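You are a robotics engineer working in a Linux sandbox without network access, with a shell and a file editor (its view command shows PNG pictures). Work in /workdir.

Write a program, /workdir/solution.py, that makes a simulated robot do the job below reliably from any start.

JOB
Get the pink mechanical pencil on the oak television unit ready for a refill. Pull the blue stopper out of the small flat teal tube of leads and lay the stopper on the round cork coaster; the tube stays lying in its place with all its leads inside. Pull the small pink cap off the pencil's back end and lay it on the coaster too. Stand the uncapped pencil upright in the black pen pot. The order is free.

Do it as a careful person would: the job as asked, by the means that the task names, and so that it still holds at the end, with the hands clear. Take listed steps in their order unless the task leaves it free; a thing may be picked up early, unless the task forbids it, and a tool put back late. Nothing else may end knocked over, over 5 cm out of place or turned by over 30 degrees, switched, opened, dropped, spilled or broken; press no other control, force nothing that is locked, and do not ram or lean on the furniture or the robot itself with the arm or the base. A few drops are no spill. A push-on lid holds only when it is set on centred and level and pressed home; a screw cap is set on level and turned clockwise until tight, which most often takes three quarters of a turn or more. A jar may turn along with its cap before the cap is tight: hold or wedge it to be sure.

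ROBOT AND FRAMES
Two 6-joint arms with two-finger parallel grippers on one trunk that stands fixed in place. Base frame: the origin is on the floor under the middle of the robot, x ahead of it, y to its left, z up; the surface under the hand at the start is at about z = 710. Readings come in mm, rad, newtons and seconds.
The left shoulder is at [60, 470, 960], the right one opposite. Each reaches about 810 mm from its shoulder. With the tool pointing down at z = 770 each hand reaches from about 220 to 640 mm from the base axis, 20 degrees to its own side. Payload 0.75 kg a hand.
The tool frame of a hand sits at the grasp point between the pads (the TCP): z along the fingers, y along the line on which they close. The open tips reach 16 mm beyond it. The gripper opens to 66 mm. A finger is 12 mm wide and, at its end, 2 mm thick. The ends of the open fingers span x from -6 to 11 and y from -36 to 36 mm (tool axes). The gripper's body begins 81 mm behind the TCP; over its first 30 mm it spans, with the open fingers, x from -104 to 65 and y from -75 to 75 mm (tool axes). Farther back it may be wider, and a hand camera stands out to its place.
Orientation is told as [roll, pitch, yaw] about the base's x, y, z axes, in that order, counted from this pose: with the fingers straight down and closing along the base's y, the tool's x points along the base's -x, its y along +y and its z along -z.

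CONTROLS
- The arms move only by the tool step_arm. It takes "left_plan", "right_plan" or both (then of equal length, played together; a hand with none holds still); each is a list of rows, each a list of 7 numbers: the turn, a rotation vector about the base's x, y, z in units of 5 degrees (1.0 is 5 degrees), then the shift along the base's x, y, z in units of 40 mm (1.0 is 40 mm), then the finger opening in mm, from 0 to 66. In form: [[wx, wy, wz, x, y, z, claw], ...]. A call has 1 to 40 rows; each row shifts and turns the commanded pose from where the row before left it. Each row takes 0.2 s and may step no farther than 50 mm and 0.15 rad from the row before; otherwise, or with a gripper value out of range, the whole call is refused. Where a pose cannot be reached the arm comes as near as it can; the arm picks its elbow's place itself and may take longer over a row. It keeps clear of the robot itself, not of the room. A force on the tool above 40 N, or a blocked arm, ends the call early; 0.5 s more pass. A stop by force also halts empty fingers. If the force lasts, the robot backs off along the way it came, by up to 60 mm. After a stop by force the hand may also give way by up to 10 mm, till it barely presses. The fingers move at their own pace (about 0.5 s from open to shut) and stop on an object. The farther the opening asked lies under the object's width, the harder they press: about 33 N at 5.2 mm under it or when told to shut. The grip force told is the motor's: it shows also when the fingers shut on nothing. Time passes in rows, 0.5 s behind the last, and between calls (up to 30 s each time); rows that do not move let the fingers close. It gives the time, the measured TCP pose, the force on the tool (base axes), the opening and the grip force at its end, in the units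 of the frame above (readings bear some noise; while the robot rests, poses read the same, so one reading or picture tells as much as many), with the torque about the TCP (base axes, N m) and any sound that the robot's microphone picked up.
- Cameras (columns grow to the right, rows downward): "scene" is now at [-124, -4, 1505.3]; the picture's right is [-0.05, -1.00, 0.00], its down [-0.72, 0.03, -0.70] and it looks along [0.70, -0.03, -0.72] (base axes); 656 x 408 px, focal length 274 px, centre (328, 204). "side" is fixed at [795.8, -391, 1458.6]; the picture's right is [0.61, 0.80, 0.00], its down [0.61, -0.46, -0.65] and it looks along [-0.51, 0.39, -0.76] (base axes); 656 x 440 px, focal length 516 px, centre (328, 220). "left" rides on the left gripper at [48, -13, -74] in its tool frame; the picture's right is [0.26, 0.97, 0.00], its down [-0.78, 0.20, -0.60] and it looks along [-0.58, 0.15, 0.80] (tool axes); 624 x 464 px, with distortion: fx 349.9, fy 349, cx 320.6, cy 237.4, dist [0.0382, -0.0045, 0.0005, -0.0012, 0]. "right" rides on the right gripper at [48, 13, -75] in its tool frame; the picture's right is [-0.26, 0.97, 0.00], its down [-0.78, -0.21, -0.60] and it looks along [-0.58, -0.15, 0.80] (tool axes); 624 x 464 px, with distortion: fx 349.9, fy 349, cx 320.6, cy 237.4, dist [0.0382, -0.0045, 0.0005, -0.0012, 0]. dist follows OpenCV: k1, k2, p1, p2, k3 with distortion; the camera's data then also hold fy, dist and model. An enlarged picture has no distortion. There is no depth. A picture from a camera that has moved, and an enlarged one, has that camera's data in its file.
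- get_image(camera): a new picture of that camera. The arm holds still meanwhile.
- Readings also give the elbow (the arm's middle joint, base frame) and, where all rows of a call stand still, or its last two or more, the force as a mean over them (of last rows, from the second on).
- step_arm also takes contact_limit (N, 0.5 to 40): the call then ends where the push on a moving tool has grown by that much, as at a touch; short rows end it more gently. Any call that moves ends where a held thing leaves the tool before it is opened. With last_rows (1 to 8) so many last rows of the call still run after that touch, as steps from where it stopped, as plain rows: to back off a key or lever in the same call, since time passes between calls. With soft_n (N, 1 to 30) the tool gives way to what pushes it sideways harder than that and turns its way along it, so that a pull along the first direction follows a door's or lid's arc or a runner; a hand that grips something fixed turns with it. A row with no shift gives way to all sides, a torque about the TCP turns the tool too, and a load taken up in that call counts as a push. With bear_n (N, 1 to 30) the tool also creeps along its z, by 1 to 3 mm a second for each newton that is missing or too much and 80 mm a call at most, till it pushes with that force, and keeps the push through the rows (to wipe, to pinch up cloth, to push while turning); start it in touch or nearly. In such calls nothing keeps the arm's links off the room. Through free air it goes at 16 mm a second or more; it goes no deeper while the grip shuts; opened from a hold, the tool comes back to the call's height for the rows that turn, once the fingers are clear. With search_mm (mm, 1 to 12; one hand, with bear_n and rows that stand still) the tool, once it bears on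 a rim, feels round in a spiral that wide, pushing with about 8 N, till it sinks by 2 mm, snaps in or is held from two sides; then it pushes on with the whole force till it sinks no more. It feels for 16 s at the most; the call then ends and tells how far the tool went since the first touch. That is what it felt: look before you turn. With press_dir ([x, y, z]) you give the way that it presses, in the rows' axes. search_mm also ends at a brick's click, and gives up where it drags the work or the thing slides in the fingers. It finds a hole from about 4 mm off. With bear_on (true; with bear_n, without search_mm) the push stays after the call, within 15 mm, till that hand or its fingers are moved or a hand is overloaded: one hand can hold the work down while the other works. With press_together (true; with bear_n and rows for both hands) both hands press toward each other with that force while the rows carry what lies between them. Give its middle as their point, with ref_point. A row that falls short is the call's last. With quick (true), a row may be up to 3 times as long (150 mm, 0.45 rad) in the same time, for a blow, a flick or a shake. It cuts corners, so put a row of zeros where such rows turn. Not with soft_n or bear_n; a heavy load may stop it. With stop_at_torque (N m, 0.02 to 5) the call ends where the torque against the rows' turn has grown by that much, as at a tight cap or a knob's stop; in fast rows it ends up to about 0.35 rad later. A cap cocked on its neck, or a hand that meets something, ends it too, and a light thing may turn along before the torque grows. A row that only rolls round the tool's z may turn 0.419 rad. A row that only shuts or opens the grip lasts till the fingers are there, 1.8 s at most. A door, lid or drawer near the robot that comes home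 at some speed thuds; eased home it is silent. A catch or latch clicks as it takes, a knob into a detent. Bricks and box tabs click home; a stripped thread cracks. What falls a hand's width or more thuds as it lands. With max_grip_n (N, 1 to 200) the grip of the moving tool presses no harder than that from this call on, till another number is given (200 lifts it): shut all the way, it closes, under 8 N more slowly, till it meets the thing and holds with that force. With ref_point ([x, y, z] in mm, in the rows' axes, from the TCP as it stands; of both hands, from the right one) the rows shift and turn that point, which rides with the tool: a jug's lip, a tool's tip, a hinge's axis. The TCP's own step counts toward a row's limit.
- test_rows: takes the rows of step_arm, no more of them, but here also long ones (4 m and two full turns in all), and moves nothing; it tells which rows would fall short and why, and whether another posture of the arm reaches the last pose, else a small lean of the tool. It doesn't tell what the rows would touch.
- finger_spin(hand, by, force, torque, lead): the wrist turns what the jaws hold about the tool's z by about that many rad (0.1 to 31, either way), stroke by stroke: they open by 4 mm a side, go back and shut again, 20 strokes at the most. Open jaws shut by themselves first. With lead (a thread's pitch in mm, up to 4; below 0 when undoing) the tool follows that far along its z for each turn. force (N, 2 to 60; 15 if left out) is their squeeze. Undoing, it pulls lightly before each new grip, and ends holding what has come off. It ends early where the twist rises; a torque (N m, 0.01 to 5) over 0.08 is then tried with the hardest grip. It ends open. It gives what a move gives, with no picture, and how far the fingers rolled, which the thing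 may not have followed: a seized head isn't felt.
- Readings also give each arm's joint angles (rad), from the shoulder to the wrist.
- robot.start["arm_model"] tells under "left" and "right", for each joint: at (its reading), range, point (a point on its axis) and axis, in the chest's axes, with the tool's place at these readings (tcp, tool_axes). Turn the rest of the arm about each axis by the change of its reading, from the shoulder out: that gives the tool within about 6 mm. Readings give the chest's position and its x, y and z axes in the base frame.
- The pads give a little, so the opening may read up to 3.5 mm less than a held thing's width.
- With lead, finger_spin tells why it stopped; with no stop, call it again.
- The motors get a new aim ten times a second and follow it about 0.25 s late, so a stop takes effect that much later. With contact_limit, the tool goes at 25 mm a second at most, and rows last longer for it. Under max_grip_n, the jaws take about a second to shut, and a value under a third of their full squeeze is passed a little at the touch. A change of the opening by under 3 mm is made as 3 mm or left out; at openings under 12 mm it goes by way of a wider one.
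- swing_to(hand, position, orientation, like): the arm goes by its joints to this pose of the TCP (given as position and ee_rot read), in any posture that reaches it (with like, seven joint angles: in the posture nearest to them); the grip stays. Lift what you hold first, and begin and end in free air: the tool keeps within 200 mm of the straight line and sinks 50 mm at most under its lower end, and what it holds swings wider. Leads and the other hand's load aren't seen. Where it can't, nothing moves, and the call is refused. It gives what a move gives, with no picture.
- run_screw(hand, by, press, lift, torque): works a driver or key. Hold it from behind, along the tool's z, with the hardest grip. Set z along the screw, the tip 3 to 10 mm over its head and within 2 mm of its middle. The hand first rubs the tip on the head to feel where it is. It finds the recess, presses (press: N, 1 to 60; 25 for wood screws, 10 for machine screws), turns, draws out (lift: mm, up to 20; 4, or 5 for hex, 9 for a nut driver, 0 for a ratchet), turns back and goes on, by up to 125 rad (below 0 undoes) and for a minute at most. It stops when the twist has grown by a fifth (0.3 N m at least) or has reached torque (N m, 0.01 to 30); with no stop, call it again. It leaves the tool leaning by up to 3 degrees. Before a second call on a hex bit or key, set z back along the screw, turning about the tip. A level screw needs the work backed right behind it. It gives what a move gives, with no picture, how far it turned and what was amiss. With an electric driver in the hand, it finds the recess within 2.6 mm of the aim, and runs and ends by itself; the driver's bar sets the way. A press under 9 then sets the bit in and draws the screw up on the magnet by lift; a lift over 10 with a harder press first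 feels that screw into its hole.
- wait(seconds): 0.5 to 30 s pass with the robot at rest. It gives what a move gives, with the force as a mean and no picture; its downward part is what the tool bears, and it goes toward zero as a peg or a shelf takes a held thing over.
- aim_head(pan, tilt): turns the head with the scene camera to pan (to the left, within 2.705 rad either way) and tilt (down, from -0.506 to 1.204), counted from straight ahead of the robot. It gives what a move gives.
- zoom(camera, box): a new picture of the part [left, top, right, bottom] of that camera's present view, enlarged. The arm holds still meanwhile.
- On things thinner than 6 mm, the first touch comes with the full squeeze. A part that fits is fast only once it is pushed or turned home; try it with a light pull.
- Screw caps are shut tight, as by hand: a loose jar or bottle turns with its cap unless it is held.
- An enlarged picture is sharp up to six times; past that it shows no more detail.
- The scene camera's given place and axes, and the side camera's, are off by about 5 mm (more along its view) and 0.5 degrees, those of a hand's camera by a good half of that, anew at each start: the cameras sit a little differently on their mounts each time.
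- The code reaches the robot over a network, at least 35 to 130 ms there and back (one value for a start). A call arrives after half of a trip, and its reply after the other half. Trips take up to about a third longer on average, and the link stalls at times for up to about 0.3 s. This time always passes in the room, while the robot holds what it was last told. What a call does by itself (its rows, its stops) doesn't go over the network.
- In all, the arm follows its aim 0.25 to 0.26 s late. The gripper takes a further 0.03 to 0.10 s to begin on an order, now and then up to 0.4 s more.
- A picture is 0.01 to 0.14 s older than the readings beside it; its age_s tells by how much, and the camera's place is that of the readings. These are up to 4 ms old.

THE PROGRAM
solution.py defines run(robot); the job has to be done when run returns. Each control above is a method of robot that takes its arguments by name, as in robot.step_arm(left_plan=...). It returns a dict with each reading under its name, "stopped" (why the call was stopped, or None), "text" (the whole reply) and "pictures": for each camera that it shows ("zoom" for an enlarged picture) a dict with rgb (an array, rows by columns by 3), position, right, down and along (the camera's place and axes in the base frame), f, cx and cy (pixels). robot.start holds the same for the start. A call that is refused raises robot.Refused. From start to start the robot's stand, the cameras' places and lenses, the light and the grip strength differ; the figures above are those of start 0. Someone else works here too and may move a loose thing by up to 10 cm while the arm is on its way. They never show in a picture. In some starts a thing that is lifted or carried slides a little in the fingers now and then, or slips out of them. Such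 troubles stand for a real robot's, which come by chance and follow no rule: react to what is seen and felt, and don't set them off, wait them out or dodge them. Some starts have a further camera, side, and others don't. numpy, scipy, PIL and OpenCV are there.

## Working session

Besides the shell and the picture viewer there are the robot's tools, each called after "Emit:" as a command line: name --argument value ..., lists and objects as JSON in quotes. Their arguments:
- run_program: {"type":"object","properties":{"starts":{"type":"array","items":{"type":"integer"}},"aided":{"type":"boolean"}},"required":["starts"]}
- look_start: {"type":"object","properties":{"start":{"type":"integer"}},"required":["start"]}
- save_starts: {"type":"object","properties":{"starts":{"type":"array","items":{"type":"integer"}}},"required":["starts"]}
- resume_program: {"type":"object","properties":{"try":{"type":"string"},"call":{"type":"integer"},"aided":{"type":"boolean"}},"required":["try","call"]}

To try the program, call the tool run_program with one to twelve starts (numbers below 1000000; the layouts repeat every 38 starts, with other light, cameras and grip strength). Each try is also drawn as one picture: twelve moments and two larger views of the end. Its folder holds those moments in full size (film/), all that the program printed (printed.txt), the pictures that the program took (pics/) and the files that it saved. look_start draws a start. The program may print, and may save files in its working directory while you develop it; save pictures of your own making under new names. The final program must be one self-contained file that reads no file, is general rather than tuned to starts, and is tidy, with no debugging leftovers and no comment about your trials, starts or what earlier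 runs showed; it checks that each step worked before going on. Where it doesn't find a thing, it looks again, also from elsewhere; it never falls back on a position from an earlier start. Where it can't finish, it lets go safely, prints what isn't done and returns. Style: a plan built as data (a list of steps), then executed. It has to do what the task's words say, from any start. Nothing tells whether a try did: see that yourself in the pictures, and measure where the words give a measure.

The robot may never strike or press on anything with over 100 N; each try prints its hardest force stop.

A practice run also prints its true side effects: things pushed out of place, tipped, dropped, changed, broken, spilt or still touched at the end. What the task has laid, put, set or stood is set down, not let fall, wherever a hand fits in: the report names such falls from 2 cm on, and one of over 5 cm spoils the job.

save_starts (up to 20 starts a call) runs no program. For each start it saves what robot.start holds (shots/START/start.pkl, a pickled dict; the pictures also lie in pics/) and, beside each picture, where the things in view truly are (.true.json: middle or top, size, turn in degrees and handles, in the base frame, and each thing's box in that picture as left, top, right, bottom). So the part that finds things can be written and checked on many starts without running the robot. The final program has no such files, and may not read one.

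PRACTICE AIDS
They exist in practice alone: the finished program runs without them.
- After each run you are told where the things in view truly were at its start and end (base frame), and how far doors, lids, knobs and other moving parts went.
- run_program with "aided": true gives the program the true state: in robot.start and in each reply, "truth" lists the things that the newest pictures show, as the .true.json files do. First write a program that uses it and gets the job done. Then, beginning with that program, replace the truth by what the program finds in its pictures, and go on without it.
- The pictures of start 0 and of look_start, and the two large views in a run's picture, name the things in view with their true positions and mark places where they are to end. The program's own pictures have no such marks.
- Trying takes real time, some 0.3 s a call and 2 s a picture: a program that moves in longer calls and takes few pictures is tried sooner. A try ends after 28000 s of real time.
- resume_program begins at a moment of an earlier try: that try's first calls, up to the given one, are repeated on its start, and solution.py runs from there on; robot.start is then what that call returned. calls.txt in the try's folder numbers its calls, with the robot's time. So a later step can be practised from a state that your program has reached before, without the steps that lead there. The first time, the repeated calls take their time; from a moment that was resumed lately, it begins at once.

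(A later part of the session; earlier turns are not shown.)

```bash
cd /workdir; cat src/a_head.py src/b_things.py src/f_job.py
```

```text
"""Get a mechanical pencil ready for a refill, with two soft arms that read their own pose only roughly.

The head camera maps the table top. Each hand finds its true pose by matching the wood grain in its own
camera against that map, and lines up on a thing by fitting the thing's outline just before it grips.
Lengths are in mm and angles in rad. Poses are 4 x 4 matrices in the frame of the map.
"""
from collections import Counter
from contextlib import suppress
from dataclasses import dataclass
from itertools import product

import cv2
import numpy as np
from scipy.spatial.transform import Rotation

TOP = 710.0
DEG = np.pi / 180


class Trouble(Exception):
    """A step did not work out; it may be tried again after a fresh look."""


class Stopped(Trouble):
    """The robot cut a move short."""


# ---------------------------------------------------------------- poses

def shift(x=0.0, y=0.0, z=0.0):
    pose = np.eye(4)
    pose[:3, 3] = x, y, z
    return pose


def about_y(angle):
    c, s = np.cos(angle), np.sin(angle)
    return np.array([[c, 0, s, 0], [0, 1, 0, 0], [-s, 0, c, 0], [0, 0, 0, 1]])


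def about_z(angle):
    c, s = np.cos(angle), np.sin(angle)
    return np.array([[c, -s, 0, 0], [s, c, 0, 0], [0, 0, 1, 0], [0, 0, 0, 1]])


def lying(x, y, heading=0.0, z=TOP):
    return shift(x, y, z) @ about_z(heading)


def heading_of(pose):
    return np.arctan2(pose[1, 0], pose[0, 0])


def on_top(pose):
    """The nearest pose that lies flat on the top."""
    return lying(pose[0, 3], pose[1, 3], heading_of(pose))


def wrap(angle):
    return (angle + np.pi) % (2 * np.pi) - np.pi


def apply(pose, points):
    return np.asarray(points) @ pose[:3, :3].T + pose[:3, 3]


def nudged(pose, twist):
    """The pose shifted by twist[:3] and turned about its own origin by twist[3:], in base axes."""
    moved = pose.copy()
    moved[:3, :3] = Rotation.from_rotvec(twist[3:]).as_matrix() @ pose[:3, :3]
    moved[:3, 3] += twist[:3]
    return moved


def twist_between(start, end):
    return np.r_[end[:3, 3] - start[:3, 3], Rotation.from_matrix(end[:3, :3] @ start[:3, :3].T).as_rotvec()]


def distance(a, b):
    """Between the origins of two poses, seen from above."""
    return np.linalg.norm(a[:2, 3] - b[:2, 3])


norm, inverse = np.linalg.norm, np.linalg.inv


# ---------------------------------------------------------------- the things

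def block(back, front, width, low, high):
    return np.array(list(product((back, front), (-width / 2, width / 2), (low, high))))


def rod(back, front, diameter, height):
    turn = np.arange(12) * np.pi / 6
    return np.array([(x, diameter / 2 * np.cos(a), height + diameter / 2 * np.sin(a))
                     for x in (back, front) for a in turn])


def row(back, front, radius):
    return tuple((x, 0, radius) for x in np.linspace(back + radius, front - radius, int((front - back) / 12) + 1))


@dataclass(frozen=True, eq=False)
class Thing:
    """Its origin is on the surface under its middle; x runs along it, toward the end that bears a cap."""
    name: str
    height: float
    footprint: tuple            # discs as (x, y, radius)
    parts: tuple = ()           # convex pieces as (colour, corners); the first one's colour is searched for
    carry_at: tuple = (0.0,)    # where along x it may be picked up
    sides: int = 2              # from how many sides
    hold_at: float = 0.0        # where along x it is held against the pull on its cap
    pull_at: float = 0.0        # where along x its cap is gripped, clear of the seam
    seat: float = 0.0           # where along x the middle of its cap sits


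TUBE = Thing("lead tube", 6.0, row(-32, 43, 6), carry_at=(-12, 0, 12), hold_at=-24, pull_at=39, seat=37.8, parts=(
    ("teal", block(-15, -4.5, 9.5, 5.9, 6)), ("teal", block(-28.5, -15, 7, 2, 5)),
    ("white", block(-4.5, 23.5, 9.5, 5.9, 6)), ("teal", block(23.5, 32, 7, 2, 5))))
STOPPER = Thing("stopper", 6.0, ((0, 0, 7),), sides=4, parts=(("blue", block(-5.4, 5.4, 11.4, 0.2, 5.8)),))
PENCIL = Thing("pencil", 11.0, row(-64, 76, 5.5), carry_at=(-25, -5, 12), hold_at=-28, pull_at=70.5, seat=69.5, parts=(
    ("pink", rod(-16.5, 49, 9.3, 5.3)), ("red", rod(-44.5, -16.5, 10.7, 5.4)), ("red", rod(49, 58.5, 9.8, 5.2))))
CAP = Thing("pencil cap", 8.0, row(-7, 7, 4), parts=(("pink", rod(-7, 6, 7.4, 4.6)),))
COASTER = Thing("coaster", 6.0, ((0, 0, 50),))
POT = Thing("pen pot", 98.0, tuple((38 * np.cos(a), 38 * np.sin(a), 3) for a in np.arange(20) * np.pi / 10))
THINGS = TUBE, STOPPER, PENCIL, CAP, COASTER, POT
CAP_OF = {TUBE: STOPPER, PENCIL: CAP}

# The pencil against the pot: on the middle of its floor, and near its wall, where the rim keeps it from falling across.
UPRIGHT = shift(z=66.5) @ about_y(-np.pi / 2) @ shift(z=-5.3)
PROPPED = shift(-18) @ about_y(-5 * DEG) @ UPRIGHT


def seated(body):
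    """The parts of the body's cap, where they are while it is on."""
    return tuple((colour, corners + (body.seat, 0, 0)) for colour, corners in CAP_OF[body].parts)

# ---------------------------------------------------------------- the job

SURVEYED = ((400, 160), (400, -160), (640, 160), (640, -160))   # the middles of the head camera's enlarged pictures
LOOKOUTS = ((380, 110, 0), (470, 300, -20), (470, 130, -35))    # x, y and degrees, mirrored for the right hand
LIFT = 12.0                                                     # things are carried this low where the way is clear
TUG = np.array([120.0, 0, 24])                                  # the longest tug on a cap, in its body's frame


class Job:
    def __init__(self, robot):
        self.robot = robot
        readings = dict(robot.start)
        self.arms = self.left, self.right = Arm(robot, "left", readings), Arm(robot, "right", readings)
        self.left.other, self.right.other = self.right, self.left
        self.scene = View(robot.start["pictures"]["scene"], 1.0)
        self.gain, self.map = None, None
        self.poses, self.capped, self.pulled_at = {}, {}, set()
        self.tube_home = None       # where the tube belongs, as long as it may be out of its place
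        self.potted = False

    # ------------------------------------------------------------ looking

    def zoom(self, x, y, z=TOP, width=135):
        """The head camera's enlarged picture round a point."""
        rows, columns = self.scene.picture["rgb"].shape[:2]
        height = width * rows // columns
        u, v = self.scene.project((x, y, z))
        left, top = int(np.clip(u - width / 2, 0, columns - width)), int(np.clip(v - height / 2, 0, rows - height))
        return self.robot.zoom(camera="scene", box=[left, top, left + width, top + height])["pictures"]["zoom"]

    def map_top(self):
        pictures = [self.zoom(x, y) for x, y in SURVEYED]
        self.gain = red_gain(np.vstack([picture["rgb"] for picture in pictures]))
        self.map = TableMap([View(picture, self.gain) for picture in pictures])

    def survey(self):
        """Finds all things anew: with the head camera, and what that doesn't show with the hands' cameras."""
        self.map_top()
        before, self.poses, self.capped = self.poses, {}, {}
        self.find_things(self.map, before)
        for arm in self.arms:
            for lookout in LOOKOUTS:
                if len(self.poses) < len(THINGS):
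                    view = self.look_from(arm, *lookout)
                    self.place_view(arm, view, arm.tips, (8, 5, 2.5, 1.5))
                    self.find_things(TableMap([view]), before)
            self.park(arm)
        if self.tube_home is not None and not self.capped.get(TUBE, True) and self.is_in_place(TUBE):
            self.tube_home = None

    def find_things(self, top, before):
        """Adds the things that are still missing and that these views show."""
        for thing, find in ((COASTER, top.find_coaster), (POT, top.find_pot)):
            pose, score = find()
            if score > 0.3:
                self.poses.setdefault(thing, pose)
        if self.potted and POT in self.poses:
            self.find_potted(top.views)
        for body, cap in CAP_OF.items():
            if body not in self.poses:
                self.find_body(top.views, body, before.get(body))
            if body in self.poses and cap not in self.poses:
                self.find_loose_cap(top.views, body)

    def find_potted(self, views):
        """The pencil's colours show within the pot's outline, and it lies nowhere else."""
        pot = self.poses[POT]
        space = apply(pot @ about_y(-np.pi / 2), np.vstack([rod(0, POT.height, 84, 0), rod(POT.height, 135, 124, 0)]))
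        shown = max(view.take_out(space, "pink", "red") for view in views)
        if shown > 60 and not any(match > 0.3 for view in views for _, match in view.search(PENCIL.parts)):
            self.poses[PENCIL], self.capped[PENCIL] = pot @ UPRIGHT, False

    def find_body(self, views, body, before):
        """Finds a lying body and whether its cap is on. Only one that was pulled at can be bare."""
        fits = [(match, view, pose) for view in views for pose, match in view.search(body.parts + seated(body))]
        match, view, pose = max(fits, key=lambda fit: fit[0], default=(0, None, None))
        if match > 0.2 and view.match(seated(body), pose[None])[0] > 0.3:
            self.poses[body], self.poses[CAP_OF[body]], self.capped[body] = pose, pose @ shift(body.seat), True
        elif body in self.pulled_at:
            former_way = np.zeros(3) if before is None else before[:3, 0]
            fits = [(match + 0.1 * pose[:3, 0] @ former_way, pose)
                    for view in views for pose, match in view.search(body.parts) if match > 0.2]
            if fits:
                self.poses[body], self.capped[body] = max(fits, key=lambda fit: fit[0])[1], False

    def find_loose_cap(self, views, body):
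        cap = CAP_OF[body]
        axis = posts_of(body, self.poses[body])[:-1, :2]
        fits = [(match, view, pose) for view in views for pose, match in view.search(cap.parts, 90 * DEG)
                if match > 0.2 and norm(axis - pose[:2, 3], axis=1).min() > 9]
        if fits:
            _, view, self.poses[cap] = max(fits, key=lambda fit: fit[0])
            raised, _ = view.locate(cap.parts, shift(z=COASTER.height) @ self.poses[cap])
            if COASTER in self.poses and distance(raised, self.poses[COASTER]) < 50:
                self.poses[cap] = raised

    def look_from(self, arm, x, y, degrees):
        side = np.sign(arm.shoulder[1])
        self.travel(arm, lying(x, side * y, np.pi + side * degrees * DEG, TOP + 170) @ DOWN)
        arm.set_claw(WIDE)
        return arm.view()

    def place_view(self, arm, view, guess, sigmas):
        """Finds the hand over the map from what its camera shows; tells whether that worked."""
        view.pose = guess @ arm.mount
        tips, match, covariance = self.map.align(view, guess, sigmas)
        if match > 0.55:
            arm.learn(tips, covariance)
        view.pose = arm.tips @ arm.mount
        return match > 0.55

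    def calibrate(self, arm):
        """Finds the fingertips in the hand's camera, and the hand over the map."""
        for lookout in LOOKOUTS:
            picture = self.look_from(arm, *lookout).picture
            arm.gain = red_gain(picture["rgb"])
            views = [View(picture, arm.gain), View(self.robot.start["pictures"][arm.side], arm.gain)]
            arm.mount = fingertip_mount(views, arm.mount, WIDE)
            for x, y, turn in sorted(product((0, -25, 25), (0, -25, 25), (0, -0.1, 0.1)), key=np.count_nonzero):
                if self.place_view(arm, views[0], nudged(arm.tips, (x, y, 0, 0, 0, turn)), (8, 5, 2.5, 1.5, 1)):
                    return
        raise Trouble(f"the {arm.side} hand can't find its place over the top")

    def get_ready(self):
        self.clear_hands()
        self.map_top()
        for arm in self.arms:
            self.calibrate(arm)
            self.park(arm)
        self.survey()

    def refit(self, view, thing, turn):
        parts = thing.parts + (seated(thing) if self.capped.get(thing) else ())
        pose, match = view.locate(parts, self.poses[thing], turn=turn)
        if match < 0.15 * max(view.share_shown(parts, pose), 0.1):
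            raise Trouble(f"the {thing.name} is not where it was")
        self.poses[thing] = pose

    def check_unmoved(self):
        """No bare wood may show where the pot and the coaster were."""
        things = [thing for thing in (POT, COASTER) if thing in self.poses]
        if things:
            view = View(self.zoom(*np.mean([self.poses[thing][:2, 3] for thing in things], axis=0)), self.gain)
            for thing in things:
                floor = apply(self.poses[thing], cells(range(-28, 29), range(-28, 29), 4.0))
                if (view.sample(floor, "oak")[0] > 0.7).mean() > 0.15:
                    raise Trouble(f"the {thing.name} has been moved")

    # ------------------------------------------------------------ choosing

    def posts(self, *but):
        """All that stands in the way, but for these things and their caps."""
        but += tuple(CAP_OF[body] for body in but if self.capped.get(body))
        return np.vstack([PLATFORM] + [posts_of(thing, pose) for thing, pose in self.poses.items() if thing not in but])

    @staticmethod
    def cost(arm, tips, posts):
        """How awkward each of these fingertip poses is."""
        flat = tips.reshape(-1, 4, 4)
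        cost = strain(arm.joints_to(flat))
        reached = np.isfinite(cost)
        cost[reached] += crowding(HAND, flat[reached], posts) + crowding(PALM, flat[reached], TABLE)
        return cost.reshape(tips.shape[:-2])

    def pulling_costs(self, body, spots):
        """For each spot of the body, the cost of the best pair of grips for pulling its cap, and those grips."""
        holds, pulls, posts = grips_at([body.hold_at]), grips_at([body.pull_at]), self.posts(body)
        front = (placed(HAND, holds)[..., 0] + HAND[:, 3]).max(axis=1)
        back = (placed(HAND, pulls)[..., 0] - HAND[:, 3]).min(axis=1)
        holding = self.cost(self.left, spots[:, None] @ holds, posts) + poor_sight(holds)
        pulling = self.cost(self.right, spots[:, None] @ pulls, posts) + poor_sight(pulls)
        if body is TUBE:    # its stopper may need a tug, and that needs room
            reached = np.isfinite(pulling)
            tugged = spots[:, None] @ shift(*0.75 * TUG) @ pulls
            pulling[reached] += np.minimum(crowding(HAND, tugged[reached], posts), 6)
        costs = holding[:, :, None] + pulling[:, None, :] + squeeze((back - front[:, None]) / 35)
        costs = costs.reshape(len(spots), -1)
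        hold, pull = np.divmod(costs.argmin(axis=1), len(pulls))
        return costs.min(axis=1), holds[hold], pulls[pull]

    def laying_costs(self, arm, thing, spots, held):
        """The cost of setting a thing down, for each spot and each way of holding it."""
        tips = spots[:, None] @ held
        costs = self.cost(arm, tips, self.posts(thing, COASTER))
        if thing is PENCIL and spots[0, 2, 0] > 0.5:
            costs += np.minimum(self.cost(arm, shift(z=POT.height + 20) @ tips, PLATFORM), 6)
        return costs

    def taking_costs(self, arm, thing, poses, holds, grips):
        """For each pose of a thing and each way to hold it in the end, the cost of the best grip, and that grip."""
        posts = self.posts(thing, COASTER) if poses[0, 2, 3] > TOP + 3 else self.posts(thing)
        costs = self.cost(arm, poses[:, None] @ grips, posts) + poor_sight(grips)
        costs = costs[:, :, None] + mismatch(thing, grips, holds)
        return costs.min(axis=1), grips[costs.argmin(axis=1)]

    def carrying(self, thing, spots, costs, alongs):
        """The best way to bring a thing to one of these spots: the arm, the grip, the held pose and the spot."""
        pose, holds = self.poses[thing], grips_at(alongs, thing.sides)
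        spots, costs, least, best = spots[np.isfinite(costs)], costs[np.isfinite(costs)], np.inf, None
        for arm in self.arms if len(spots) else ():
            (taking,), (grips,) = self.taking_costs(arm, thing, pose[None], holds, grips_at(alongs, thing.sides, SKEWS))
            total = taking + self.laying_costs(arm, thing, spots, holds) + costs[:, None]
            laying_joints = arm.joints_to(spots[:, None] @ holds).reshape(*total.shape, 6)
            total += turning(arm.joints_to(pose @ grips), laying_joints)
            spot, way = np.unravel_index(np.argmin(total), total.shape)
            if total[spot, way] < least:
                least, best = total[spot, way], (arm, grips[way], holds[way], spots[spot])
        if best is None:
            raise Trouble(f"no hand can bring the {thing.name} there")
        return best

    def working_spots(self, body):
        """Spots where both hands can get at a body, and their costs. The first is where it lies."""
        pose = self.poses[body]
        spots = np.concatenate([pose[None], spots_round(pose, 60, 10, np.arange(-9, 10) * 10 * DEG),
                                spots_round(MIDDLE, 160, 32, ALL_ROUND)])
        drag = ramp(np.minimum(self.left.along_reach(spots), self.right.along_reach(spots)), 0.2, 0.7)
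        if body is TUBE:
            shifted, turned = offsets(spots, pose if self.tube_home is None else self.tube_home)
            upset = shifted / 25 + 2 * ramp(shifted, 40, 50) + turned + 5 * drag
        else:
            shifted, turned = offsets(spots, pose)
            upset = shifted / 150 + turned / 2 + drag
        costs = self.pulling_costs(body, spots)[0] + crowding(balls_of(body), spots, self.posts(body)) + upset
        costs[0] -= 2.0
        return spots, costs

    def coaster_spots(self, cap):
        """Spots on the cap's half of the coaster, and dearer ones on the top from which a hand can bring it there."""
        coaster, holds = self.poses[COASTER], grips_at(cap.carry_at, cap.sides)
        x, y, _ = min((coaster[:3, 3] - arm.shoulder for arm in self.arms), key=norm)
        half = lying(*coaster[:2, 3], np.arctan2(y, x)) @ shift(y=19 if cap is STOPPER else -19)
        on = spots_round(shift(z=COASTER.height) @ coaster, 42, 6, ALL_ROUND)
        on_costs = (offsets(on, half)[0] / 20) ** 2 + 8 * ramp(offsets(on, coaster)[0], 28, 42) ** 2
        on_costs += crowding(balls_of(cap), on, self.posts(cap, COASTER))
        off = spots_round(MIDDLE, 120, 20, ALL_ROUND)
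        onward = [self.taking_costs(arm, cap, off, holds, holds)[0]
                  + (self.laying_costs(arm, cap, on, holds) + on_costs[:, None]).min(axis=0) for arm in self.arms]
        off_costs = np.min(onward, axis=(0, 2)) + 3 + crowding(balls_of(cap) + (0, 0, 0, 12), off, self.posts(cap))
        return np.concatenate([on, off]), np.concatenate([on_costs, off_costs])

    # ------------------------------------------------------------ moving

    def travel(self, arm, end):
        """Up, across at the least height that is clear, and down. An empty hand stays above the pot's height."""
        start, load = arm.tips, arm.load
        if norm(twist_between(start, end) * np.repeat([1, 200], 3)) < 30 and not load:
            return
        balls = np.vstack([HAND, balls_of(load.thing, inverse(load.held))]) if load else HAND
        tops = placed(HAND, arm.other.tips[None])[0] + HAND[:, 3:] * (0, 0, 1)
        posts = np.vstack([self.posts(load and load.thing), TABLE, np.column_stack([tops, HAND[:, 3]])])
        options = []
        for extra in range(0, 221, 20):
            height = (end[2, 3] if load else TOP + 130) + extra
            above = [shift(z=max(height - pose[2, 3], 0)) @ pose for pose in (start, end)]
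            path = np.array([arm.tips_at(q) for q in arm.route(*above, 15)])
            options.append((min(crowding(balls, path, posts).max(), 20) + extra / 50, extra, above))
        *_, above = min(options)
        for pose in (*above, end):
            if norm(twist_between(arm.tips, pose) * np.repeat([1, 200], 3)) > 6:
                arm.glide(pose, *((10.0, 3) if load else (28.0, 12)))

    def park(self, arm):
        self.travel(arm, lying(300, 380 * np.sign(arm.shoulder[1]), np.pi, TOP + 225) @ DOWN)

    def take(self, arm, thing, grip, held):
        """Brings the open fingers down round the thing, by sight, and shuts them on it."""
        self.travel(arm, backed_off(self.poses[thing] @ grip, 110))
        self.check_unmoved()
        arm.set_claw(WIDE)
        for height, turn in ((60, 12 * DEG), (25, 0.0)):
            arm.settle(backed_off(self.poses[thing] @ grip, height), 4.0)
            view = arm.view()
            self.place_view(arm, view, arm.tips, (5, 2.5, 1.5, 1))
            self.refit(view, thing, turn)
        arm.set_claw(AJAR)
        on_cap = thing not in CAP_OF or grip[0, 3] > thing.seat - 5
        for attempt in range(4):
            if attempt:
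                arm.settle(shift(z=14) @ self.poses[thing] @ grip, 4.0)
            arm.come_down(self.poses[thing] @ grip)
            self.refit(arm.view(), thing, 0.0)
            miss = twist_between(grip, inverse(self.poses[thing]) @ arm.tips)
            if np.all(np.abs(miss - (0, 0, 1, 0, 0, 0)) < (1.8 if on_cap else 5.0, 3.0, 4.0, 0.05, 0.07, 0.05)):
                break
        else:
            raise Trouble(f"the fingers can't be lined up on the {thing.name}")
        if thing is TUBE and self.tube_home is None:
            self.tube_home = self.poses[TUBE]
        arm.load = Load(thing, shift(miss[0], 0, miss[2]) @ held, arm.tips)
        arm.shut()
        self.check_held(arm)

    @staticmethod
    def check_held(arm):
        if not arm.is_holding:
            raise Trouble(f"the {arm.load.thing.name} is not in the {arm.side} hand")

    @staticmethod
    def release(arm):
        """Opens gently and lifts the fingers clear."""
        if arm.load:
            arm.load = None
            arm.set_claw(*(min(arm.opening + more, WIDE) for more in (0, 3.5, 7, 12, 17)))
            arm.glide(shift(z=25) @ arm.tips, 6.0, 5)

    def bring_over(self, arm, spot):
        self.travel(arm, shift(z=LIFT) @ spot @ arm.load.held)
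        self.check_held(arm)

    def set_down(self, arm, spot):
        arm.come_down(spot @ arm.load.held)
        self.poses[arm.load.thing] = spot
        self.release(arm)

    def bring_to(self, arm, spot):
        self.bring_over(arm, spot)
        self.check_unmoved()
        self.set_down(arm, spot)

    def carry(self, thing, spots, costs):
        arm, grip, held, spot = self.carrying(thing, spots, costs, thing.carry_at)
        self.take(arm, thing, grip, held)
        self.bring_to(arm, spot)

    def take_back(self, arm):
        """What one hand alone still holds in the air goes back to where it was taken."""
        if arm.is_holding and not arm.other.is_holding and arm.tips[2, 3] > arm.load.taken_at[2, 3] + 6:
            spot = arm.load.taken_at @ inverse(arm.load.held)
            self.bring_over(arm, spot)
            self.set_down(arm, spot)

    def clear_hands(self):
        for arm in (self.right, self.left):
            for action in (self.take_back, self.take_back, self.release, self.park):
                try:
                    action(arm)
                except Trouble as trouble:
                    print(f"Clearing the {arm.side} hand: {trouble}")

    def pull_apart(self, body):
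        """The arm whose reach lies more across the pull winds up, if it can by its shoulder's swing alone.

        The other joints have so much friction that it would add up with the pull to a stop by force.
        A cap that holds out gets a short tug, against which the pads hold more than against a slow pull.
        """
        pose = self.poses[body]
        arm = min(self.arms, key=lambda arm: arm.along_reach(pose) / np.sin(arm.joints[2] / 2))
        way = pose[:3, 0] * (1 if arm is self.right else -1)
        start, aim, parted = arm.tips, arm.aimed_joints, self.hands_apart + 16
        swing = np.sign(np.cross(start[:3, 3] - arm.shoulder, way)[2]) / norm((start[:3, 3] - arm.shoulder)[:2])
        for length in range(4, 48, 4):
            if arm.along_reach(pose) < 0.45:
                arm.send([aim + (swing * length, 0, 0, 0, 0, 0)])
            else:
                arm.follow(arm.joints_to(shift(*length * way) @ start), free=False)
            if self.hands_apart > parted:
                return
        self.right.tug(self.room_behind(body))
        if self.hands_apart < parted or not (self.left.is_holding and self.right.is_holding):
            raise Trouble(f"the {CAP_OF[body].name} didn't come off")

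    @property
    def hands_apart(self):
        return distance(self.left.tips, self.right.tips)

    def room_behind(self, body):
        """The right arm's joints after the longest tug for which there is room."""
        ends = [self.right.stiff_wristed(share * self.poses[body][:3, :3] @ TUG) for share in np.linspace(0.4, 1, 7)]
        costs = crowding(HAND, np.array([self.right.tips_at(q) for q in ends]), self.posts(body))
        return ends[max(np.sum(np.maximum.accumulate(costs) < 3) - 1, 0)]

    # ------------------------------------------------------------ the steps

    def uncap(self, body):
        """The left hand holds the body on the top and the right one its cap; pulled off, the cap is set down.

        A body that they can't both get at is only moved to where they can.
        """
        cap, left, right = CAP_OF[body], self.left, self.right
        spots, costs = self.working_spots(body)
        if costs[0] > costs.min() or np.isinf(costs[0]):
            return self.carry(body, spots[1:], costs[1:])
        _, (hold,), (pull,) = self.pulling_costs(body, spots[:1])
        self.take(left, body, hold, hold)
        self.take(right, body, pull, pull)
        self.pulled_at.add(body)
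        self.pull_apart(body)
        held = shift(-body.seat) @ right.load.held
        right.load = Load(cap, held, right.tips)
        self.poses[body], self.capped[body] = on_top(left.tips @ inverse(left.load.held)), False
        self.check_held(right)
        self.release(left)
        self.park(left)
        spots, costs = self.coaster_spots(cap)
        costs += self.laying_costs(right, cap, spots, held[None])[:, 0]
        costs += turning(right.joints, right.joints_to(spots @ held)) + offsets(spots, right.tips)[0] / 200
        if np.isfinite(costs.min()):
            self.bring_to(right, spots[np.argmin(costs)])

    def is_uncapped(self, body):
        return not self.capped[body]

    def lay_on_coaster(self, cap):
        self.carry(cap, *self.coaster_spots(cap))

    def is_on_coaster(self, cap):
        return distance(self.poses[cap], self.poses[COASTER]) < 43

    def put_back(self, tube):
        spots = spots_round(self.tube_home, 12, 4, np.arange(-4, 5) * 5 * DEG)
        shifted, turned = offsets(spots, self.tube_home)
        self.carry(tube, spots, shifted / 2 + turned / (3 * DEG))

    def is_in_place(self, tube):
        if self.tube_home is None:
            return True
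        (shifted,), (turned,) = offsets(self.poses[tube][None], self.tube_home)
        return shifted < 8 and turned < 10 * DEG

    def stand_in_pot(self, pencil):
        spots = np.array([self.poses[POT] @ about_z(turn) @ UPRIGHT for turn in ALL_ROUND])
        arm, grip, held, spot = self.carrying(pencil, spots, np.zeros(len(spots)), (50,))
        self.take(arm, pencil, grip, held)
        self.travel(arm, shift(z=POT.height + 20) @ spot @ arm.load.held)
        self.check_held(arm)
        self.check_unmoved()
        self.potted, self.poses[pencil] = True, spot @ inverse(UPRIGHT) @ PROPPED
        arm.glide(shift(z=50) @ spot @ arm.load.held)
        arm.settle(shift(z=13) @ self.poses[pencil] @ arm.load.held, 2.0)
        arm.feel_down(21)
        self.release(arm)

    def is_in_pot(self, pencil):
        return self.poses[pencil][2, 0] > 0.5


# ---------------------------------------------------------------- the plan

@dataclass(frozen=True)
class Step:
    words: str
    things: tuple               # what has to be in sight; the step works on the first
    do: object
    is_done: object
    uncapped: Thing = None      # the body whose cap has to be off first

    def in_sight(self, job):
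        return all(thing in job.poses for thing in self.things)

    def holds(self, job):
        return self.in_sight(job) and self.is_done(job, self.things[0])

    def is_due(self, job):
        ready = self.uncapped is None or not job.capped.get(self.uncapped, True)
        return ready and self.in_sight(job) and not self.holds(job)


PLAN = [
    Step("pull the stopper out of the tube", (TUBE, COASTER), Job.uncap, Job.is_uncapped),
    Step("lay the stopper on the coaster", (STOPPER, COASTER), Job.lay_on_coaster, Job.is_on_coaster, TUBE),
    Step("leave the tube lying in its place", (TUBE,), Job.put_back, Job.is_in_place),
    Step("pull the cap off the pencil", (PENCIL, COASTER), Job.uncap, Job.is_uncapped),
    Step("lay the cap on the coaster", (CAP, COASTER), Job.lay_on_coaster, Job.is_on_coaster, PENCIL),
    Step("stand the pencil in the pot", (PENCIL, POT), Job.stand_in_pot, Job.is_in_pot, PENCIL),
]
TRIES = 8


def execute(plan, job):
    """Always works on the first step that the latest look shows to be due."""
    tries = Counter()
    while due := [step for step in plan if tries[step] < TRIES and step.is_due(job)]:
        step = due[0]
        tries[step] += 1
        try:
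            step.do(job, step.things[0])
        except Trouble as trouble:
            print(f"Trying to {step.words}: {trouble}")
        job.clear_hands()
        job.survey()


def run(robot):
    job = Job(robot)
    try:
        job.get_ready()
        execute(PLAN, job)
    except (Trouble, robot.Refused) as trouble:
        print(f"Giving up: {trouble}")
        job.clear_hands()
    undone = [step.words for step in PLAN if not step.holds(job)]
    print("Not done, or not seen to be done: " + "; ".join(undone) if undone else "Done.")
```

```bash
cd /workdir; cat src/d_arm.py src/e_room.py; cat dev/tail.py; cat dev/x_first.py; cat dev/k.sh
```

```text
# ---------------------------------------------------------------- the arms

FINGERTIPS = shift(3.3, 0, 16)      # midway between the fingers' ends, in the tool frame
WIDE, AJAR, SHUT = 66.0, 30.0, 0.0

# Joints: shoulder swing, upper arm from upright, elbow from straight, forearm roll, wrist bend, wrist roll.
LOWEST = np.array([-3.0, -1.5, 0.68, -2.6, 0.2, -2.85])
HIGHEST = np.array([3.0, 1.39, 2.8, 2.6, 2.1, 2.85])
STRAIGHTEST = 0.67      # with a straighter elbow, the joints' friction alone reads as a force that stops the arm
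PLAY = np.array([2, 23, 7, 3, 4, 3]) / 1000     # how far friction holds each joint short of its aim

# Errors of the readings: the joints' zeros, then shift and turn of the base, then those of the hand.
FIRST_DOUBT = np.repeat([0.05, 0.05, 10, 0.006, 2.5, 0.006], 3)
BACKLASH = np.repeat([0.003, 0.012, 0, 0, 0, 0], 3)


@dataclass
class Load:
    thing: Thing
    held: np.ndarray        # the fingertips' pose against the thing
    taken_at: np.ndarray    # their pose when they took it


class Arm:
    """One arm. It learns how far its joints sag under its aim, and how far its readings are off."""

    def __init__(self, robot, side, readings):
        self.robot, self.side, self.readings = robot, side, readings
        model = readings["arm_model"][side]
        shoulder, elbow, wrist, tool = np.array([*model["point"][1:6:2], model["tcp"]]) + readings["chest position"]
        self.shoulder, self.links = shoulder, (norm(elbow - shoulder), norm(wrist - elbow), norm(tool - wrist))
        self.aim, self.claw = self.read_tool(), WIDE
        self.sag, self.play, self.way = np.zeros(6), PLAY, np.zeros(6)
        self.errors, self.doubt, self.last_seen = np.zeros(18), np.diag(FIRST_DOUBT ** 2), self.joints
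        self.mount = inverse(self.tips) @ camera_pose(readings["pictures"][side])
        self.gain, self.other, self.load = 1.0, None, None

    def read_tool(self):
        tool = shift(*self.readings[self.side + "_position"])
        tool[:3, :3] = Rotation.from_euler("xyz", self.readings[self.side + "_ee_rot"]).as_matrix() * (-1, 1, -1)
        return tool

    @property
    def joints(self):
        return self.joints_of(self.read_tool()[None])[0]

    @property
    def aimed_joints(self):
        return self.joints_of(self.aim[None])[0]

    @property
    def tips(self):
        return self.tips_at(self.joints)

    @property
    def opening(self):
        return self.readings[self.side + "_opening"]

    def tool_at(self, q):
        upper, fore, hand = self.links
        return (shift(*self.shoulder) @ about_z(q[0]) @ about_y(q[1]) @ shift(z=upper) @ about_y(q[2]) @ shift(z=fore)
                @ about_z(q[3]) @ about_y(q[4]) @ about_z(q[5]) @ shift(z=hand))

    def joints_of(self, tools, straightest=0.0):
        upper, fore, hand = self.links
        wrist = tools[:, :3, 3] - hand * tools[:, :3, 2] - self.shoulder
        span, swing = norm(wrist, axis=1), np.arctan2(wrist[:, 1], wrist[:, 0])
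        bend = np.arccos(np.clip((span ** 2 - upper ** 2 - fore ** 2) / (2 * upper * fore), -1, np.cos(straightest)))
        slope = np.arccos(wrist[:, 2] / span) - np.arctan2(fore * np.sin(bend), upper + fore * np.cos(bend))
        turn = Rotation.from_euler("ZY", np.column_stack([swing, slope + bend])).as_matrix().transpose(0, 2, 1)
        turn = turn @ tools[:, :3, :3]
        return np.column_stack([swing, slope, bend, np.arctan2(turn[:, 1, 2], turn[:, 0, 2]),
                                np.arccos(np.clip(turn[:, 2, 2], -1, 1)), np.arctan2(turn[:, 2, 1], -turn[:, 2, 0])])

    def tips_at(self, q, change=0.0):
        """Where the fingertips truly are when the joints read q."""
        zeros, base, hand = np.split(self.errors + change, 3)
        return nudged(np.eye(4), base) @ self.tool_at(q + zeros) @ nudged(FINGERTIPS, hand)

    def joints_to(self, tips):
        """What the joints read when the fingertips truly are at these poses, or as near as they may reach."""
        zeros, base, hand = np.split(self.errors, 3)
        tools = inverse(nudged(np.eye(4), base)) @ np.reshape(tips, (-1, 4, 4)) @ inverse(nudged(FINGERTIPS, hand))
        return self.joints_of(tools, STRAIGHTEST + zeros[2]) - zeros

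    def learn(self, seen, covariance):
        """A Kalman step on the readings' errors, from a sighting of the fingertips' pose."""
        q, before = self.joints, self.errors
        doubt = self.doubt + np.diag(BACKLASH ** 2) * min(0.1 + norm(q - self.last_seen), 1.0)
        noise = covariance + np.diag(np.repeat([0.3, 0.002], 3) ** 2)
        for _ in range(3):
            tips = self.tips_at(q)
            slope = np.column_stack([twist_between(tips, self.tips_at(q, 1e-4 * way)) for way in np.eye(18)]) / 1e-4
            gain = doubt @ slope.T @ inverse(slope @ doubt @ slope.T + noise)
            self.errors = before + gain @ (twist_between(tips, seen) + slope @ (self.errors - before))
        self.doubt, self.last_seen = doubt - gain @ slope @ doubt, q

    def view(self):
        view = View(self.robot.get_image(camera=self.side)["pictures"][self.side], self.gain)
        view.pose = self.tips @ self.mount
        return view

    def route(self, start, end, pace):
        """Joint steps of about pace mm along the straight line, or joint by joint where the wrist can't follow that."""
        first, last = self.joints_to([start, end])
        twist = twist_between(start, end)
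        count = int(max(norm(twist[:3]), 250 * norm(twist[3:]), 200 * np.abs(last - first).max()) / pace) + 1
        shares = np.linspace(0, 1, count + 1)[:, None]
        path = self.joints_to([nudged(start, step) for step in shares * twist])
        if np.abs(np.diff(path, axis=0)).max() > 0.3 or path[:, 4].min() < 0.15 or np.abs(path).max() > 2.95:
            path = first + shares * (last - first)
        return np.clip(path[1:], LOWEST - 0.08, HIGHEST + 0.02)

    def stiff_wristed(self, step):
        """The joints at which the shoulder and the elbow alone have shifted the fingertips by this step."""
        q, goal = self.joints, self.tips[:3, 3] + step
        for _ in range(4):
            here = self.tips_at(q)[:3, 3]
            slope = np.column_stack([self.tips_at(q + 1e-3 * way)[:3, 3] - here for way in np.eye(6)[:3]]) / 1e-3
            q[:3] += np.linalg.solve(slope, goal - here)
        return q

    def send(self, aims, claws=None, quick=False):
        """Runs one row, or more where the step is long, for each of these joint aims."""
        rows = []
        for q, claw in zip(aims, claws or [self.claw] * len(aims)):
            twist = twist_between(self.aim, self.tool_at(q))
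            count = int(max(norm(twist[:3]) / 48, norm(twist[3:]) / 0.14) / (3 if quick else 1)) + 1
            rows += [[*(twist[3:] / (5 * DEG) / count).tolist(), *(twist[:3] / 40 / count).tolist(), claw]] * count
            self.aim, self.claw = self.tool_at(q), claw
        for first in range(0, len(rows), 40):
            self.readings.update(self.robot.step_arm(**{self.side + "_plan": rows[first:first + 40]}, quick=quick))
            if self.readings["stopped"]:
                self.aim, self.other.aim = self.read_tool(), self.other.read_tool()
                raise Stopped(self.readings["stopped"])

    def tug(self, q):
        """One quick move to these joints. It may well end in a stop; what has come of it shows in the readings."""
        with suppress(Stopped):
            self.send([self.aimed_joints + q - self.joints], quick=True)

    def follow(self, path, free=True):
        """Leads each joint by its play, then eases off so that it doesn't creep on.

        In free air, what a joint falls short is put down to its sag, or to its play if it has just turned back.
        """
        start, way, aims = self.joints, np.zeros(6), []
        for before, q in zip([start, *path], path):
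            way = np.where(np.abs(q - before) > 0.001, np.sign(q - before), way)
            aims.append(q - self.sag + self.play * way)
        self.send(aims + [aims[-1]] * 2 + [path[-1] - self.sag])
        if free:
            miss, move = self.joints - path[-1], np.abs(path[-1] - start)
            turned_back = (way * self.way < 0) & (move > 0.004) & (move.max() < 0.08)
            play = np.clip(self.play - 0.35 * miss * way * turned_back, 0.75 * PLAY, 1.5 * PLAY)
            self.sag, self.play = self.sag + miss + (play - self.play) * way, play
        self.way = np.where(way == 0, self.way, way)

    def glide(self, end, pace=10.0, steps=3):
        """Moves the fingertips to a pose, in stretches of so many steps; slower if friction stops a far reach."""
        for slower in (1, 2, 4):
            path = self.route(self.tips, end, pace / slower)
            try:
                for stretch in np.array_split(path, -(-len(path) // steps)):
                    self.follow(stretch)
                return
            except Stopped as stop:
                if "force" not in str(stop) or self.joints[2] > 1.0 or slower == 4:
                    raise

    def settle(self, end, within, tries=4):
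        """Moves to a pose and makes up for what it fell short."""
        for _ in range(tries):
            self.glide(end)
            miss = twist_between(self.tips, end)
            if norm(miss[:3]) < within and norm(miss[3:]) < within * DEG:
                return

    def come_down(self, end):
        """Down to a pose at a surface. If the surface stops the hand a little early, that is no sag."""
        self.glide(shift(z=8) @ end)
        sag, play = self.sag, self.play
        self.settle(end, 1.4, 3)
        if self.tips[2, 3] > end[2, 3] + 0.7:
            self.sag, self.play = sag, play

    def feel_down(self, depth):
        """Lowers the hand in small steps till it lags, as at a touch, and takes the pressure off again."""
        start = self.tips
        for lower in range(3, depth + 1, 3):
            self.follow(self.joints_to(shift(z=-lower) @ start), free=False)
            if self.tips[2, 3] > start[2, 3] - lower + 3.5:
                break
        self.follow([self.joints], free=False)

    def set_claw(self, *claws):
        self.send([self.aimed_joints] * len(claws), claws)

    def shut(self):
        """A thing that turns square between the fingers may be reported as lost; the opening tells whether it is."""
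        try:
            self.set_claw(18.0, 14.0, 10.0, SHUT, SHUT)
        except Stopped:
            self.set_claw(SHUT, SHUT)

    @property
    def is_holding(self):
        return self.claw == SHUT and 2.5 < self.opening < 17

    def along_reach(self, poses):
        """The share of a pull along each pose's x that runs toward or away from the shoulder."""
        reach = poses[..., :2, 3] - self.shoulder[:2]
        return np.abs((reach * poses[..., :2, 0]).sum(axis=-1)) / norm(reach, axis=-1)
# ---------------------------------------------------------------- choosing poses

DOWN = np.diag([1.0, -1.0, -1.0, 1.0])
LEANS = np.array([-50, -43, -35, -25, -12, 0, 12, 21, 28, 34, 40]) * DEG
SKEWS = np.array([0, -12, 12, -24, 24]) * DEG
ALL_ROUND = np.arange(24) * 15 * DEG
MIDDLE = lying(400, 0)      # both hands reach this spot with ease

# The hand as balls (x, y, z, radius) in the fingertips' frame: fingers, rail, camera, bracket and wrist.
FINGERS = np.array([(0, side * y, z, radius) for side in (-1, 1)
                    for y, z, radius in ((14, -6, 6), (18, -22, 10), (22, -45, 16), (26, -75, 24))], float)
PALM = np.array([(x, y, -115, 26) for x in (-17, 17) for y in (-57, -19, 19, 57)]
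                + [(52, -15, -100, 16), (52, 15, -100, 16), (-86, 0, -115, 30), (-55, 0, -125, 26),
                   (0, 0, -165, 42), (0, 0, -216, 42)], float)
HAND = np.vstack([FINGERS, PALM])

# What stands in the way is told as upright posts (x, y, top, radius).
PLATFORM = np.array([[-9800, 0, 862, 10000]], float)     # the slab that bears the arms
TABLE = np.array([[0, 0, TOP + 6, 10000]], float)


def posts_of(thing, pose):
    discs = np.array(thing.footprint, float)
    return np.column_stack([apply(pose, discs * (1, 1, 0) + (0, 0, thing.height)), discs[:, 2]])


def balls_of(thing, pose=np.eye(4)):
    discs = np.array(thing.footprint, float)
    return np.column_stack([apply(pose, discs * (1, 1, 0) + (0, 0, thing.height / 2)), discs[:, 2]])


def placed(balls, poses):
    return balls[:, :3] @ poses[:, :3, :3].transpose(0, 2, 1) + poses[:, None, :3, 3]


def squeeze(room):
    """The cost of having only this share of the room that is wanted."""
    return np.where(room > 0.15, 8 * np.clip(1 - room, 0, 1) ** 2, np.inf)


def crowding(balls, poses, posts):
    """For each pose of the balls, the cost of their nearness to the posts. Tall posts are given more room."""
    centres, room = placed(balls, poses), np.ones(len(poses))
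    for x, y, top, radius in posts:
        beside = np.maximum(np.hypot(centres[..., 0] - x, centres[..., 1] - y) - radius, 0)
        gap = np.hypot(beside, np.maximum(centres[..., 2] - top, 0)) - balls[:, 3]
        room = np.minimum(room, gap.min(axis=1) / min(top - TOP + 6, 28))
    return squeeze(room)


def strain(joints):
    """For each posture, the cost of its nearness to the joints' limits."""
    room = np.minimum(joints - LOWEST, HIGHEST - joints) / (0.2, 0.15, 0.32, 0.5, 0.35, 0.3)
    return np.where(room.min(axis=1) > 0, 3 * (np.clip(1 - room, 0, 1) ** 2).sum(axis=1), np.inf)


def grip_pose(along, facing, lean):
    """The fingertips against a lying thing, just over the surface. The camera faces a way and is raised by lean."""
    return shift(along, 0, 0.5 + 5 * abs(np.sin(lean))) @ about_z(facing) @ about_y(-lean) @ DOWN


def grips_at(alongs, sides=2, skews=(0.0,)):
    return np.array([grip_pose(along, skew + 2 * np.pi * side / sides, lean)
                     for skew in skews for along in alongs for side in range(sides) for lean in LEANS])


def backed_off(tips, length):
    """Straight up from a grip, or back along the fingers where the camera would lose sight of the thing."""
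    return shift(z=length) @ tips if tips[2, 0] > 0 else tips @ shift(z=-length)


def mismatch(thing, grips, holds):
    """The cost of taking a thing with each grip and setting it down as if held in each of these ways.

    A grip that is askew turns the thing square to the fingers as they shut. A cap may be set down on its edge.
    """
    skew = np.arccos(np.clip(grips[:, :3, 1] @ holds[:, :3, 1].T, -1, 1))
    tilt = np.abs(np.arcsin(grips[:, None, 2, 0]) - np.arcsin(holds[:, 2, 0]))
    same_place = grips[:, None, 0, 3] == holds[:, 0, 3]
    allowed = same_place & (skew < 25 * DEG) & (tilt < (1 if thing in CAP_OF else 45) * DEG)
    return np.where(allowed, 6 * skew + 2 * (tilt / (35 * DEG)) ** 2, np.inf)


def turning(joints, later):
    return 0.15 * ((later - joints) ** 2).sum(axis=-1)


def poor_sight(grips):
    """The cost of a low camera, which sees the top at a flat angle."""
    return np.interp(np.arcsin(grips[:, 2, 0]) / DEG, (-50, -35, -25, -12, 0, 20), (10, 5, 1.6, 0.4, 0.1, 0))


def spots_round(pose, reach, spacing, turns):
    """Lying poses on a grid round this one, at each of these turns from it."""
    steps = np.arange(-reach, reach + 1, spacing)
    return np.array([shift(x, y) @ pose @ about_z(turn) for x in steps for y in steps for turn in turns
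                     if np.hypot(x, y) <= reach])


def offsets(spots, pose):
    """How far each spot is shifted and how far it is turned from a pose."""
    turned = wrap(np.arctan2(spots[:, 1, 0], spots[:, 0, 0]) - heading_of(pose))
    return norm(spots[:, :2, 3] - pose[:2, 3], axis=1), np.abs(turned)


# ======== development tracer
import pickle, traceback, time
np.set_printoptions(linewidth=220, suppress=True, precision=1)
_T = dict(f=None, robot=None, n=0, truth={}, views=[], job=None)
def note(*a):
    if _T['f'] is None: _T['f'] = open('trace.txt', 'w')
    print('#%d' % _T['n'], *a, file=_T['f'], flush=True)
def _xyh(p): return '(%.1f,%.1f,%.1f,%.1f°)' % (*p[:3, 3], heading_of(p) / DEG)
def _tw(t): return '%s %s°' % (t[:3], t[3:] / DEG)
class _R:
    def __init__(s, r): s.r = r; s.start = r.start; s.Refused = r.Refused
    def __getattr__(s, k):
        f = getattr(s.r, k)
        def g(**kw):
            _T['n'] += 1
            r = f(**kw)
            for t in r.get('truth') or []: _T['truth'][t['name']] = (_T['n'], t)
            _T['last'] = r
            if r.get('stopped'): note('STOPPED', r['stopped'])
            for l in r['text'].split('\n'):
                if k == 'step_arm' and not l.startswith(('clock', 'left_', 'right_', 'chest', 'head pan', 'stops so far', 'left joints', 'right joints', 'truth')): note('TEXT', l[:250])
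            return r
        return g
def _wrap(cls, name, before=None, after=None):
    f = getattr(cls, name)
    def g(self, *a, **k):
        c = before(self, *a, **k) if before else None
        r = f(self, *a, **k)
        if after: after(self, r, c, *a, **k)
        return r
    setattr(cls, name, g)
def _follow(self, r, c, path, free=True):
    rd = self.readings
    note('  ', self.side[0], 'n%d' % len(path), 'F' if free else 'c', _xyh(self.tips), 'miss', _tw(twist_between(self.tips_at(path[-1]), self.tips)), 'sag', (self.sag * 1e3).round().astype(int), 'w%.0f' % (self.play[1] * 1e3), 'F', np.round(rd[self.side + '_contact_force']).astype(int), 'o', self.opening,
         *(('other', _xyh(o.tips), np.round(rd[o.side + '_contact_force']).astype(int), o.opening) for o in _T['job'].arms if o is not self and o.claw == SHUT), 't%.0f' % rd['clock'])
_wrap(Arm, 'follow', after=_follow)
_wrap(Arm, 'set_claw', after=lambda s, r, c, *a: note('claw', s.side[0], np.round(a, 1), '->', s.opening, s.readings[s.side + '_grasp_force'], _xyh(s.tips)))
_wrap(Arm, 'learn', before=lambda s, seen, cov: note('learn', s.side[0], _tw(twist_between(s.tips, seen)), 'sd', np.sqrt(np.diag(cov))[:3]))
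_wrap(TableMap, 'align', after=lambda s, r, c, *a: note('align cc %.2f' % r[1]))
def _keep(kind, view, **k):
    _T['views'].append(dict(kind=kind, n=_T['n'], picture=view.picture, pose=view.pose.copy(), truth=dict(_T['truth']), **k))
def _loc(view, r, c, parts, guess, *a, **k):
    if _T.get('refit'): note('locate %.2f' % r[1], _xyh(r[0]), 'moved', _xyh(inverse(guess) @ r[0])); _keep('hand', view, guess=guess, found=r, parts=parts)
_wrap(View, 'locate', after=_loc)
_wrap(Job, 'refit', before=lambda *a: _T.update(refit=1), after=lambda *a: _T.update(refit=0))
_wrap(Arm, 'send', after=lambda s, r, c, aims, claws=None, **k: _T['views'].append(dict(kind='send', n=_T['n'], side=s.side, aims=np.array(aims), q=s.joints, q0=c, claws=claws)), before=lambda s, *a, **k: s.joints)
_wrap(Job, 'take', before=lambda s, arm, thing, g, h: note('TAKE', arm.side, thing.name, _xyh(s.poses[thing]), 'x%.0f f%.0f l%.0f' % (g[0, 3], heading_of(g) / DEG, np.arcsin(g[2, 0]) / DEG), np.round(arm.joints_to(s.poses[thing] @ g)[0] * 100)))
_wrap(Job, 'set_down', before=lambda s, arm, spot: note('SET', arm.side, arm.load.thing.name, _xyh(spot), np.round(arm.joints_to(spot @ arm.load.held)[0] * 100)))
_wrap(Job, 'pull_apart', before=lambda s, b: (note('PULL', b.name, '%.2f %.2f' % tuple(a.along_reach(s.poses[b]) for a in s.arms)), _T.update(pull=1)), after=lambda *a: _T.update(pull=0))
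_wrap(Arm, 'send', after=lambda s, *a, **k: _T.get('pull') and s.claw == SHUT and note('   pull', *('%s %s o%.1f' % (_xyh(a.tips), np.round(s.readings[a.side + '_contact_force']).astype(int), a.opening) for a in _T['job'].arms), 'd%.1f' % distance(s.tips, s.other.tips)))
_wrap(Arm, 'tug', before=lambda s, q: note('TUG', _tw(twist_between(s.tips, s.tips_at(q))), np.round((q - s.joints) * 100)), after=lambda s, *a: note('   pull', *('%s %s o%.1f' % (_xyh(a.tips), np.round(s.readings[a.side + '_contact_force']).astype(int), a.opening) for a in _T['job'].arms), np.round(s.joints * 100)))
_wrap(Job, 'look_from', before=lambda s, arm, *a: note('LOOK', arm.side, a))
_wrap(Job, 'calibrate', after=lambda s, r, c, arm: note('CAL', arm.side, arm.errors[:6] * 1e3, arm.errors[6:9], arm.mount[:3, 3]))
def _survey(s, r, c):
    note('SURVEY', *('%s%s' % (t.name, _xyh(p)) for t, p in s.poses.items()), [b.name for b in s.capped if s.capped[b]])
    if _T['truth']: note('TRUTH', *('%s(%.0f,%.0f,%.0f y%.0f t%.0f)' % (k.replace('mechanical ', '').replace('fine pencil ', ''), *t['centre'], t.get('yaw', 0), t.get('tilt', 0)) for k, (n, t) in _T['truth'].items() if n > _T['n'] - 4 and 'button' not in k))
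    for v in s.map.views: _keep('scene', v, poses={t.name: p for t, p in s.poses.items()})
_wrap(Job, 'survey', after=_survey, before=lambda s: _T.update(refit=0))
_wrap(Job, '__init__', after=lambda s, r, c, robot: _T.update(job=s))
_run, _print = run, print
def run(robot):
    t = time.time()
    try: _run(_R(robot))
    except Exception: print(traceback.format_exc()[-1500:])
    finally:
        for a in _T['job'].arms: note('END', a.side, a.errors[:6] * 1e3, a.errors[6:9])
        note('real %.0f s, cpu %.0f' % (time.time() - t, time.process_time()))
        pickle.dump(_T['views'], open('views.pkl', 'wb'))
_ti = Trouble.__init__
def _tinit(s, *a): _ti(s, *a); _T.update(pull=0); note('TROUBLE', *a)
Trouble.__init__ = _tinit

PLAN = PLAN[:1]
TRIES = 3
#!/bin/bash
# key lines of a trace
grep -E "TAKE|SET|TUG|PULL|TROUBLE|TEXT|LOOK|real" runs/$1/trace.txt | grep -v "TEXT stopped" | cut -c1-${2:-130}
```

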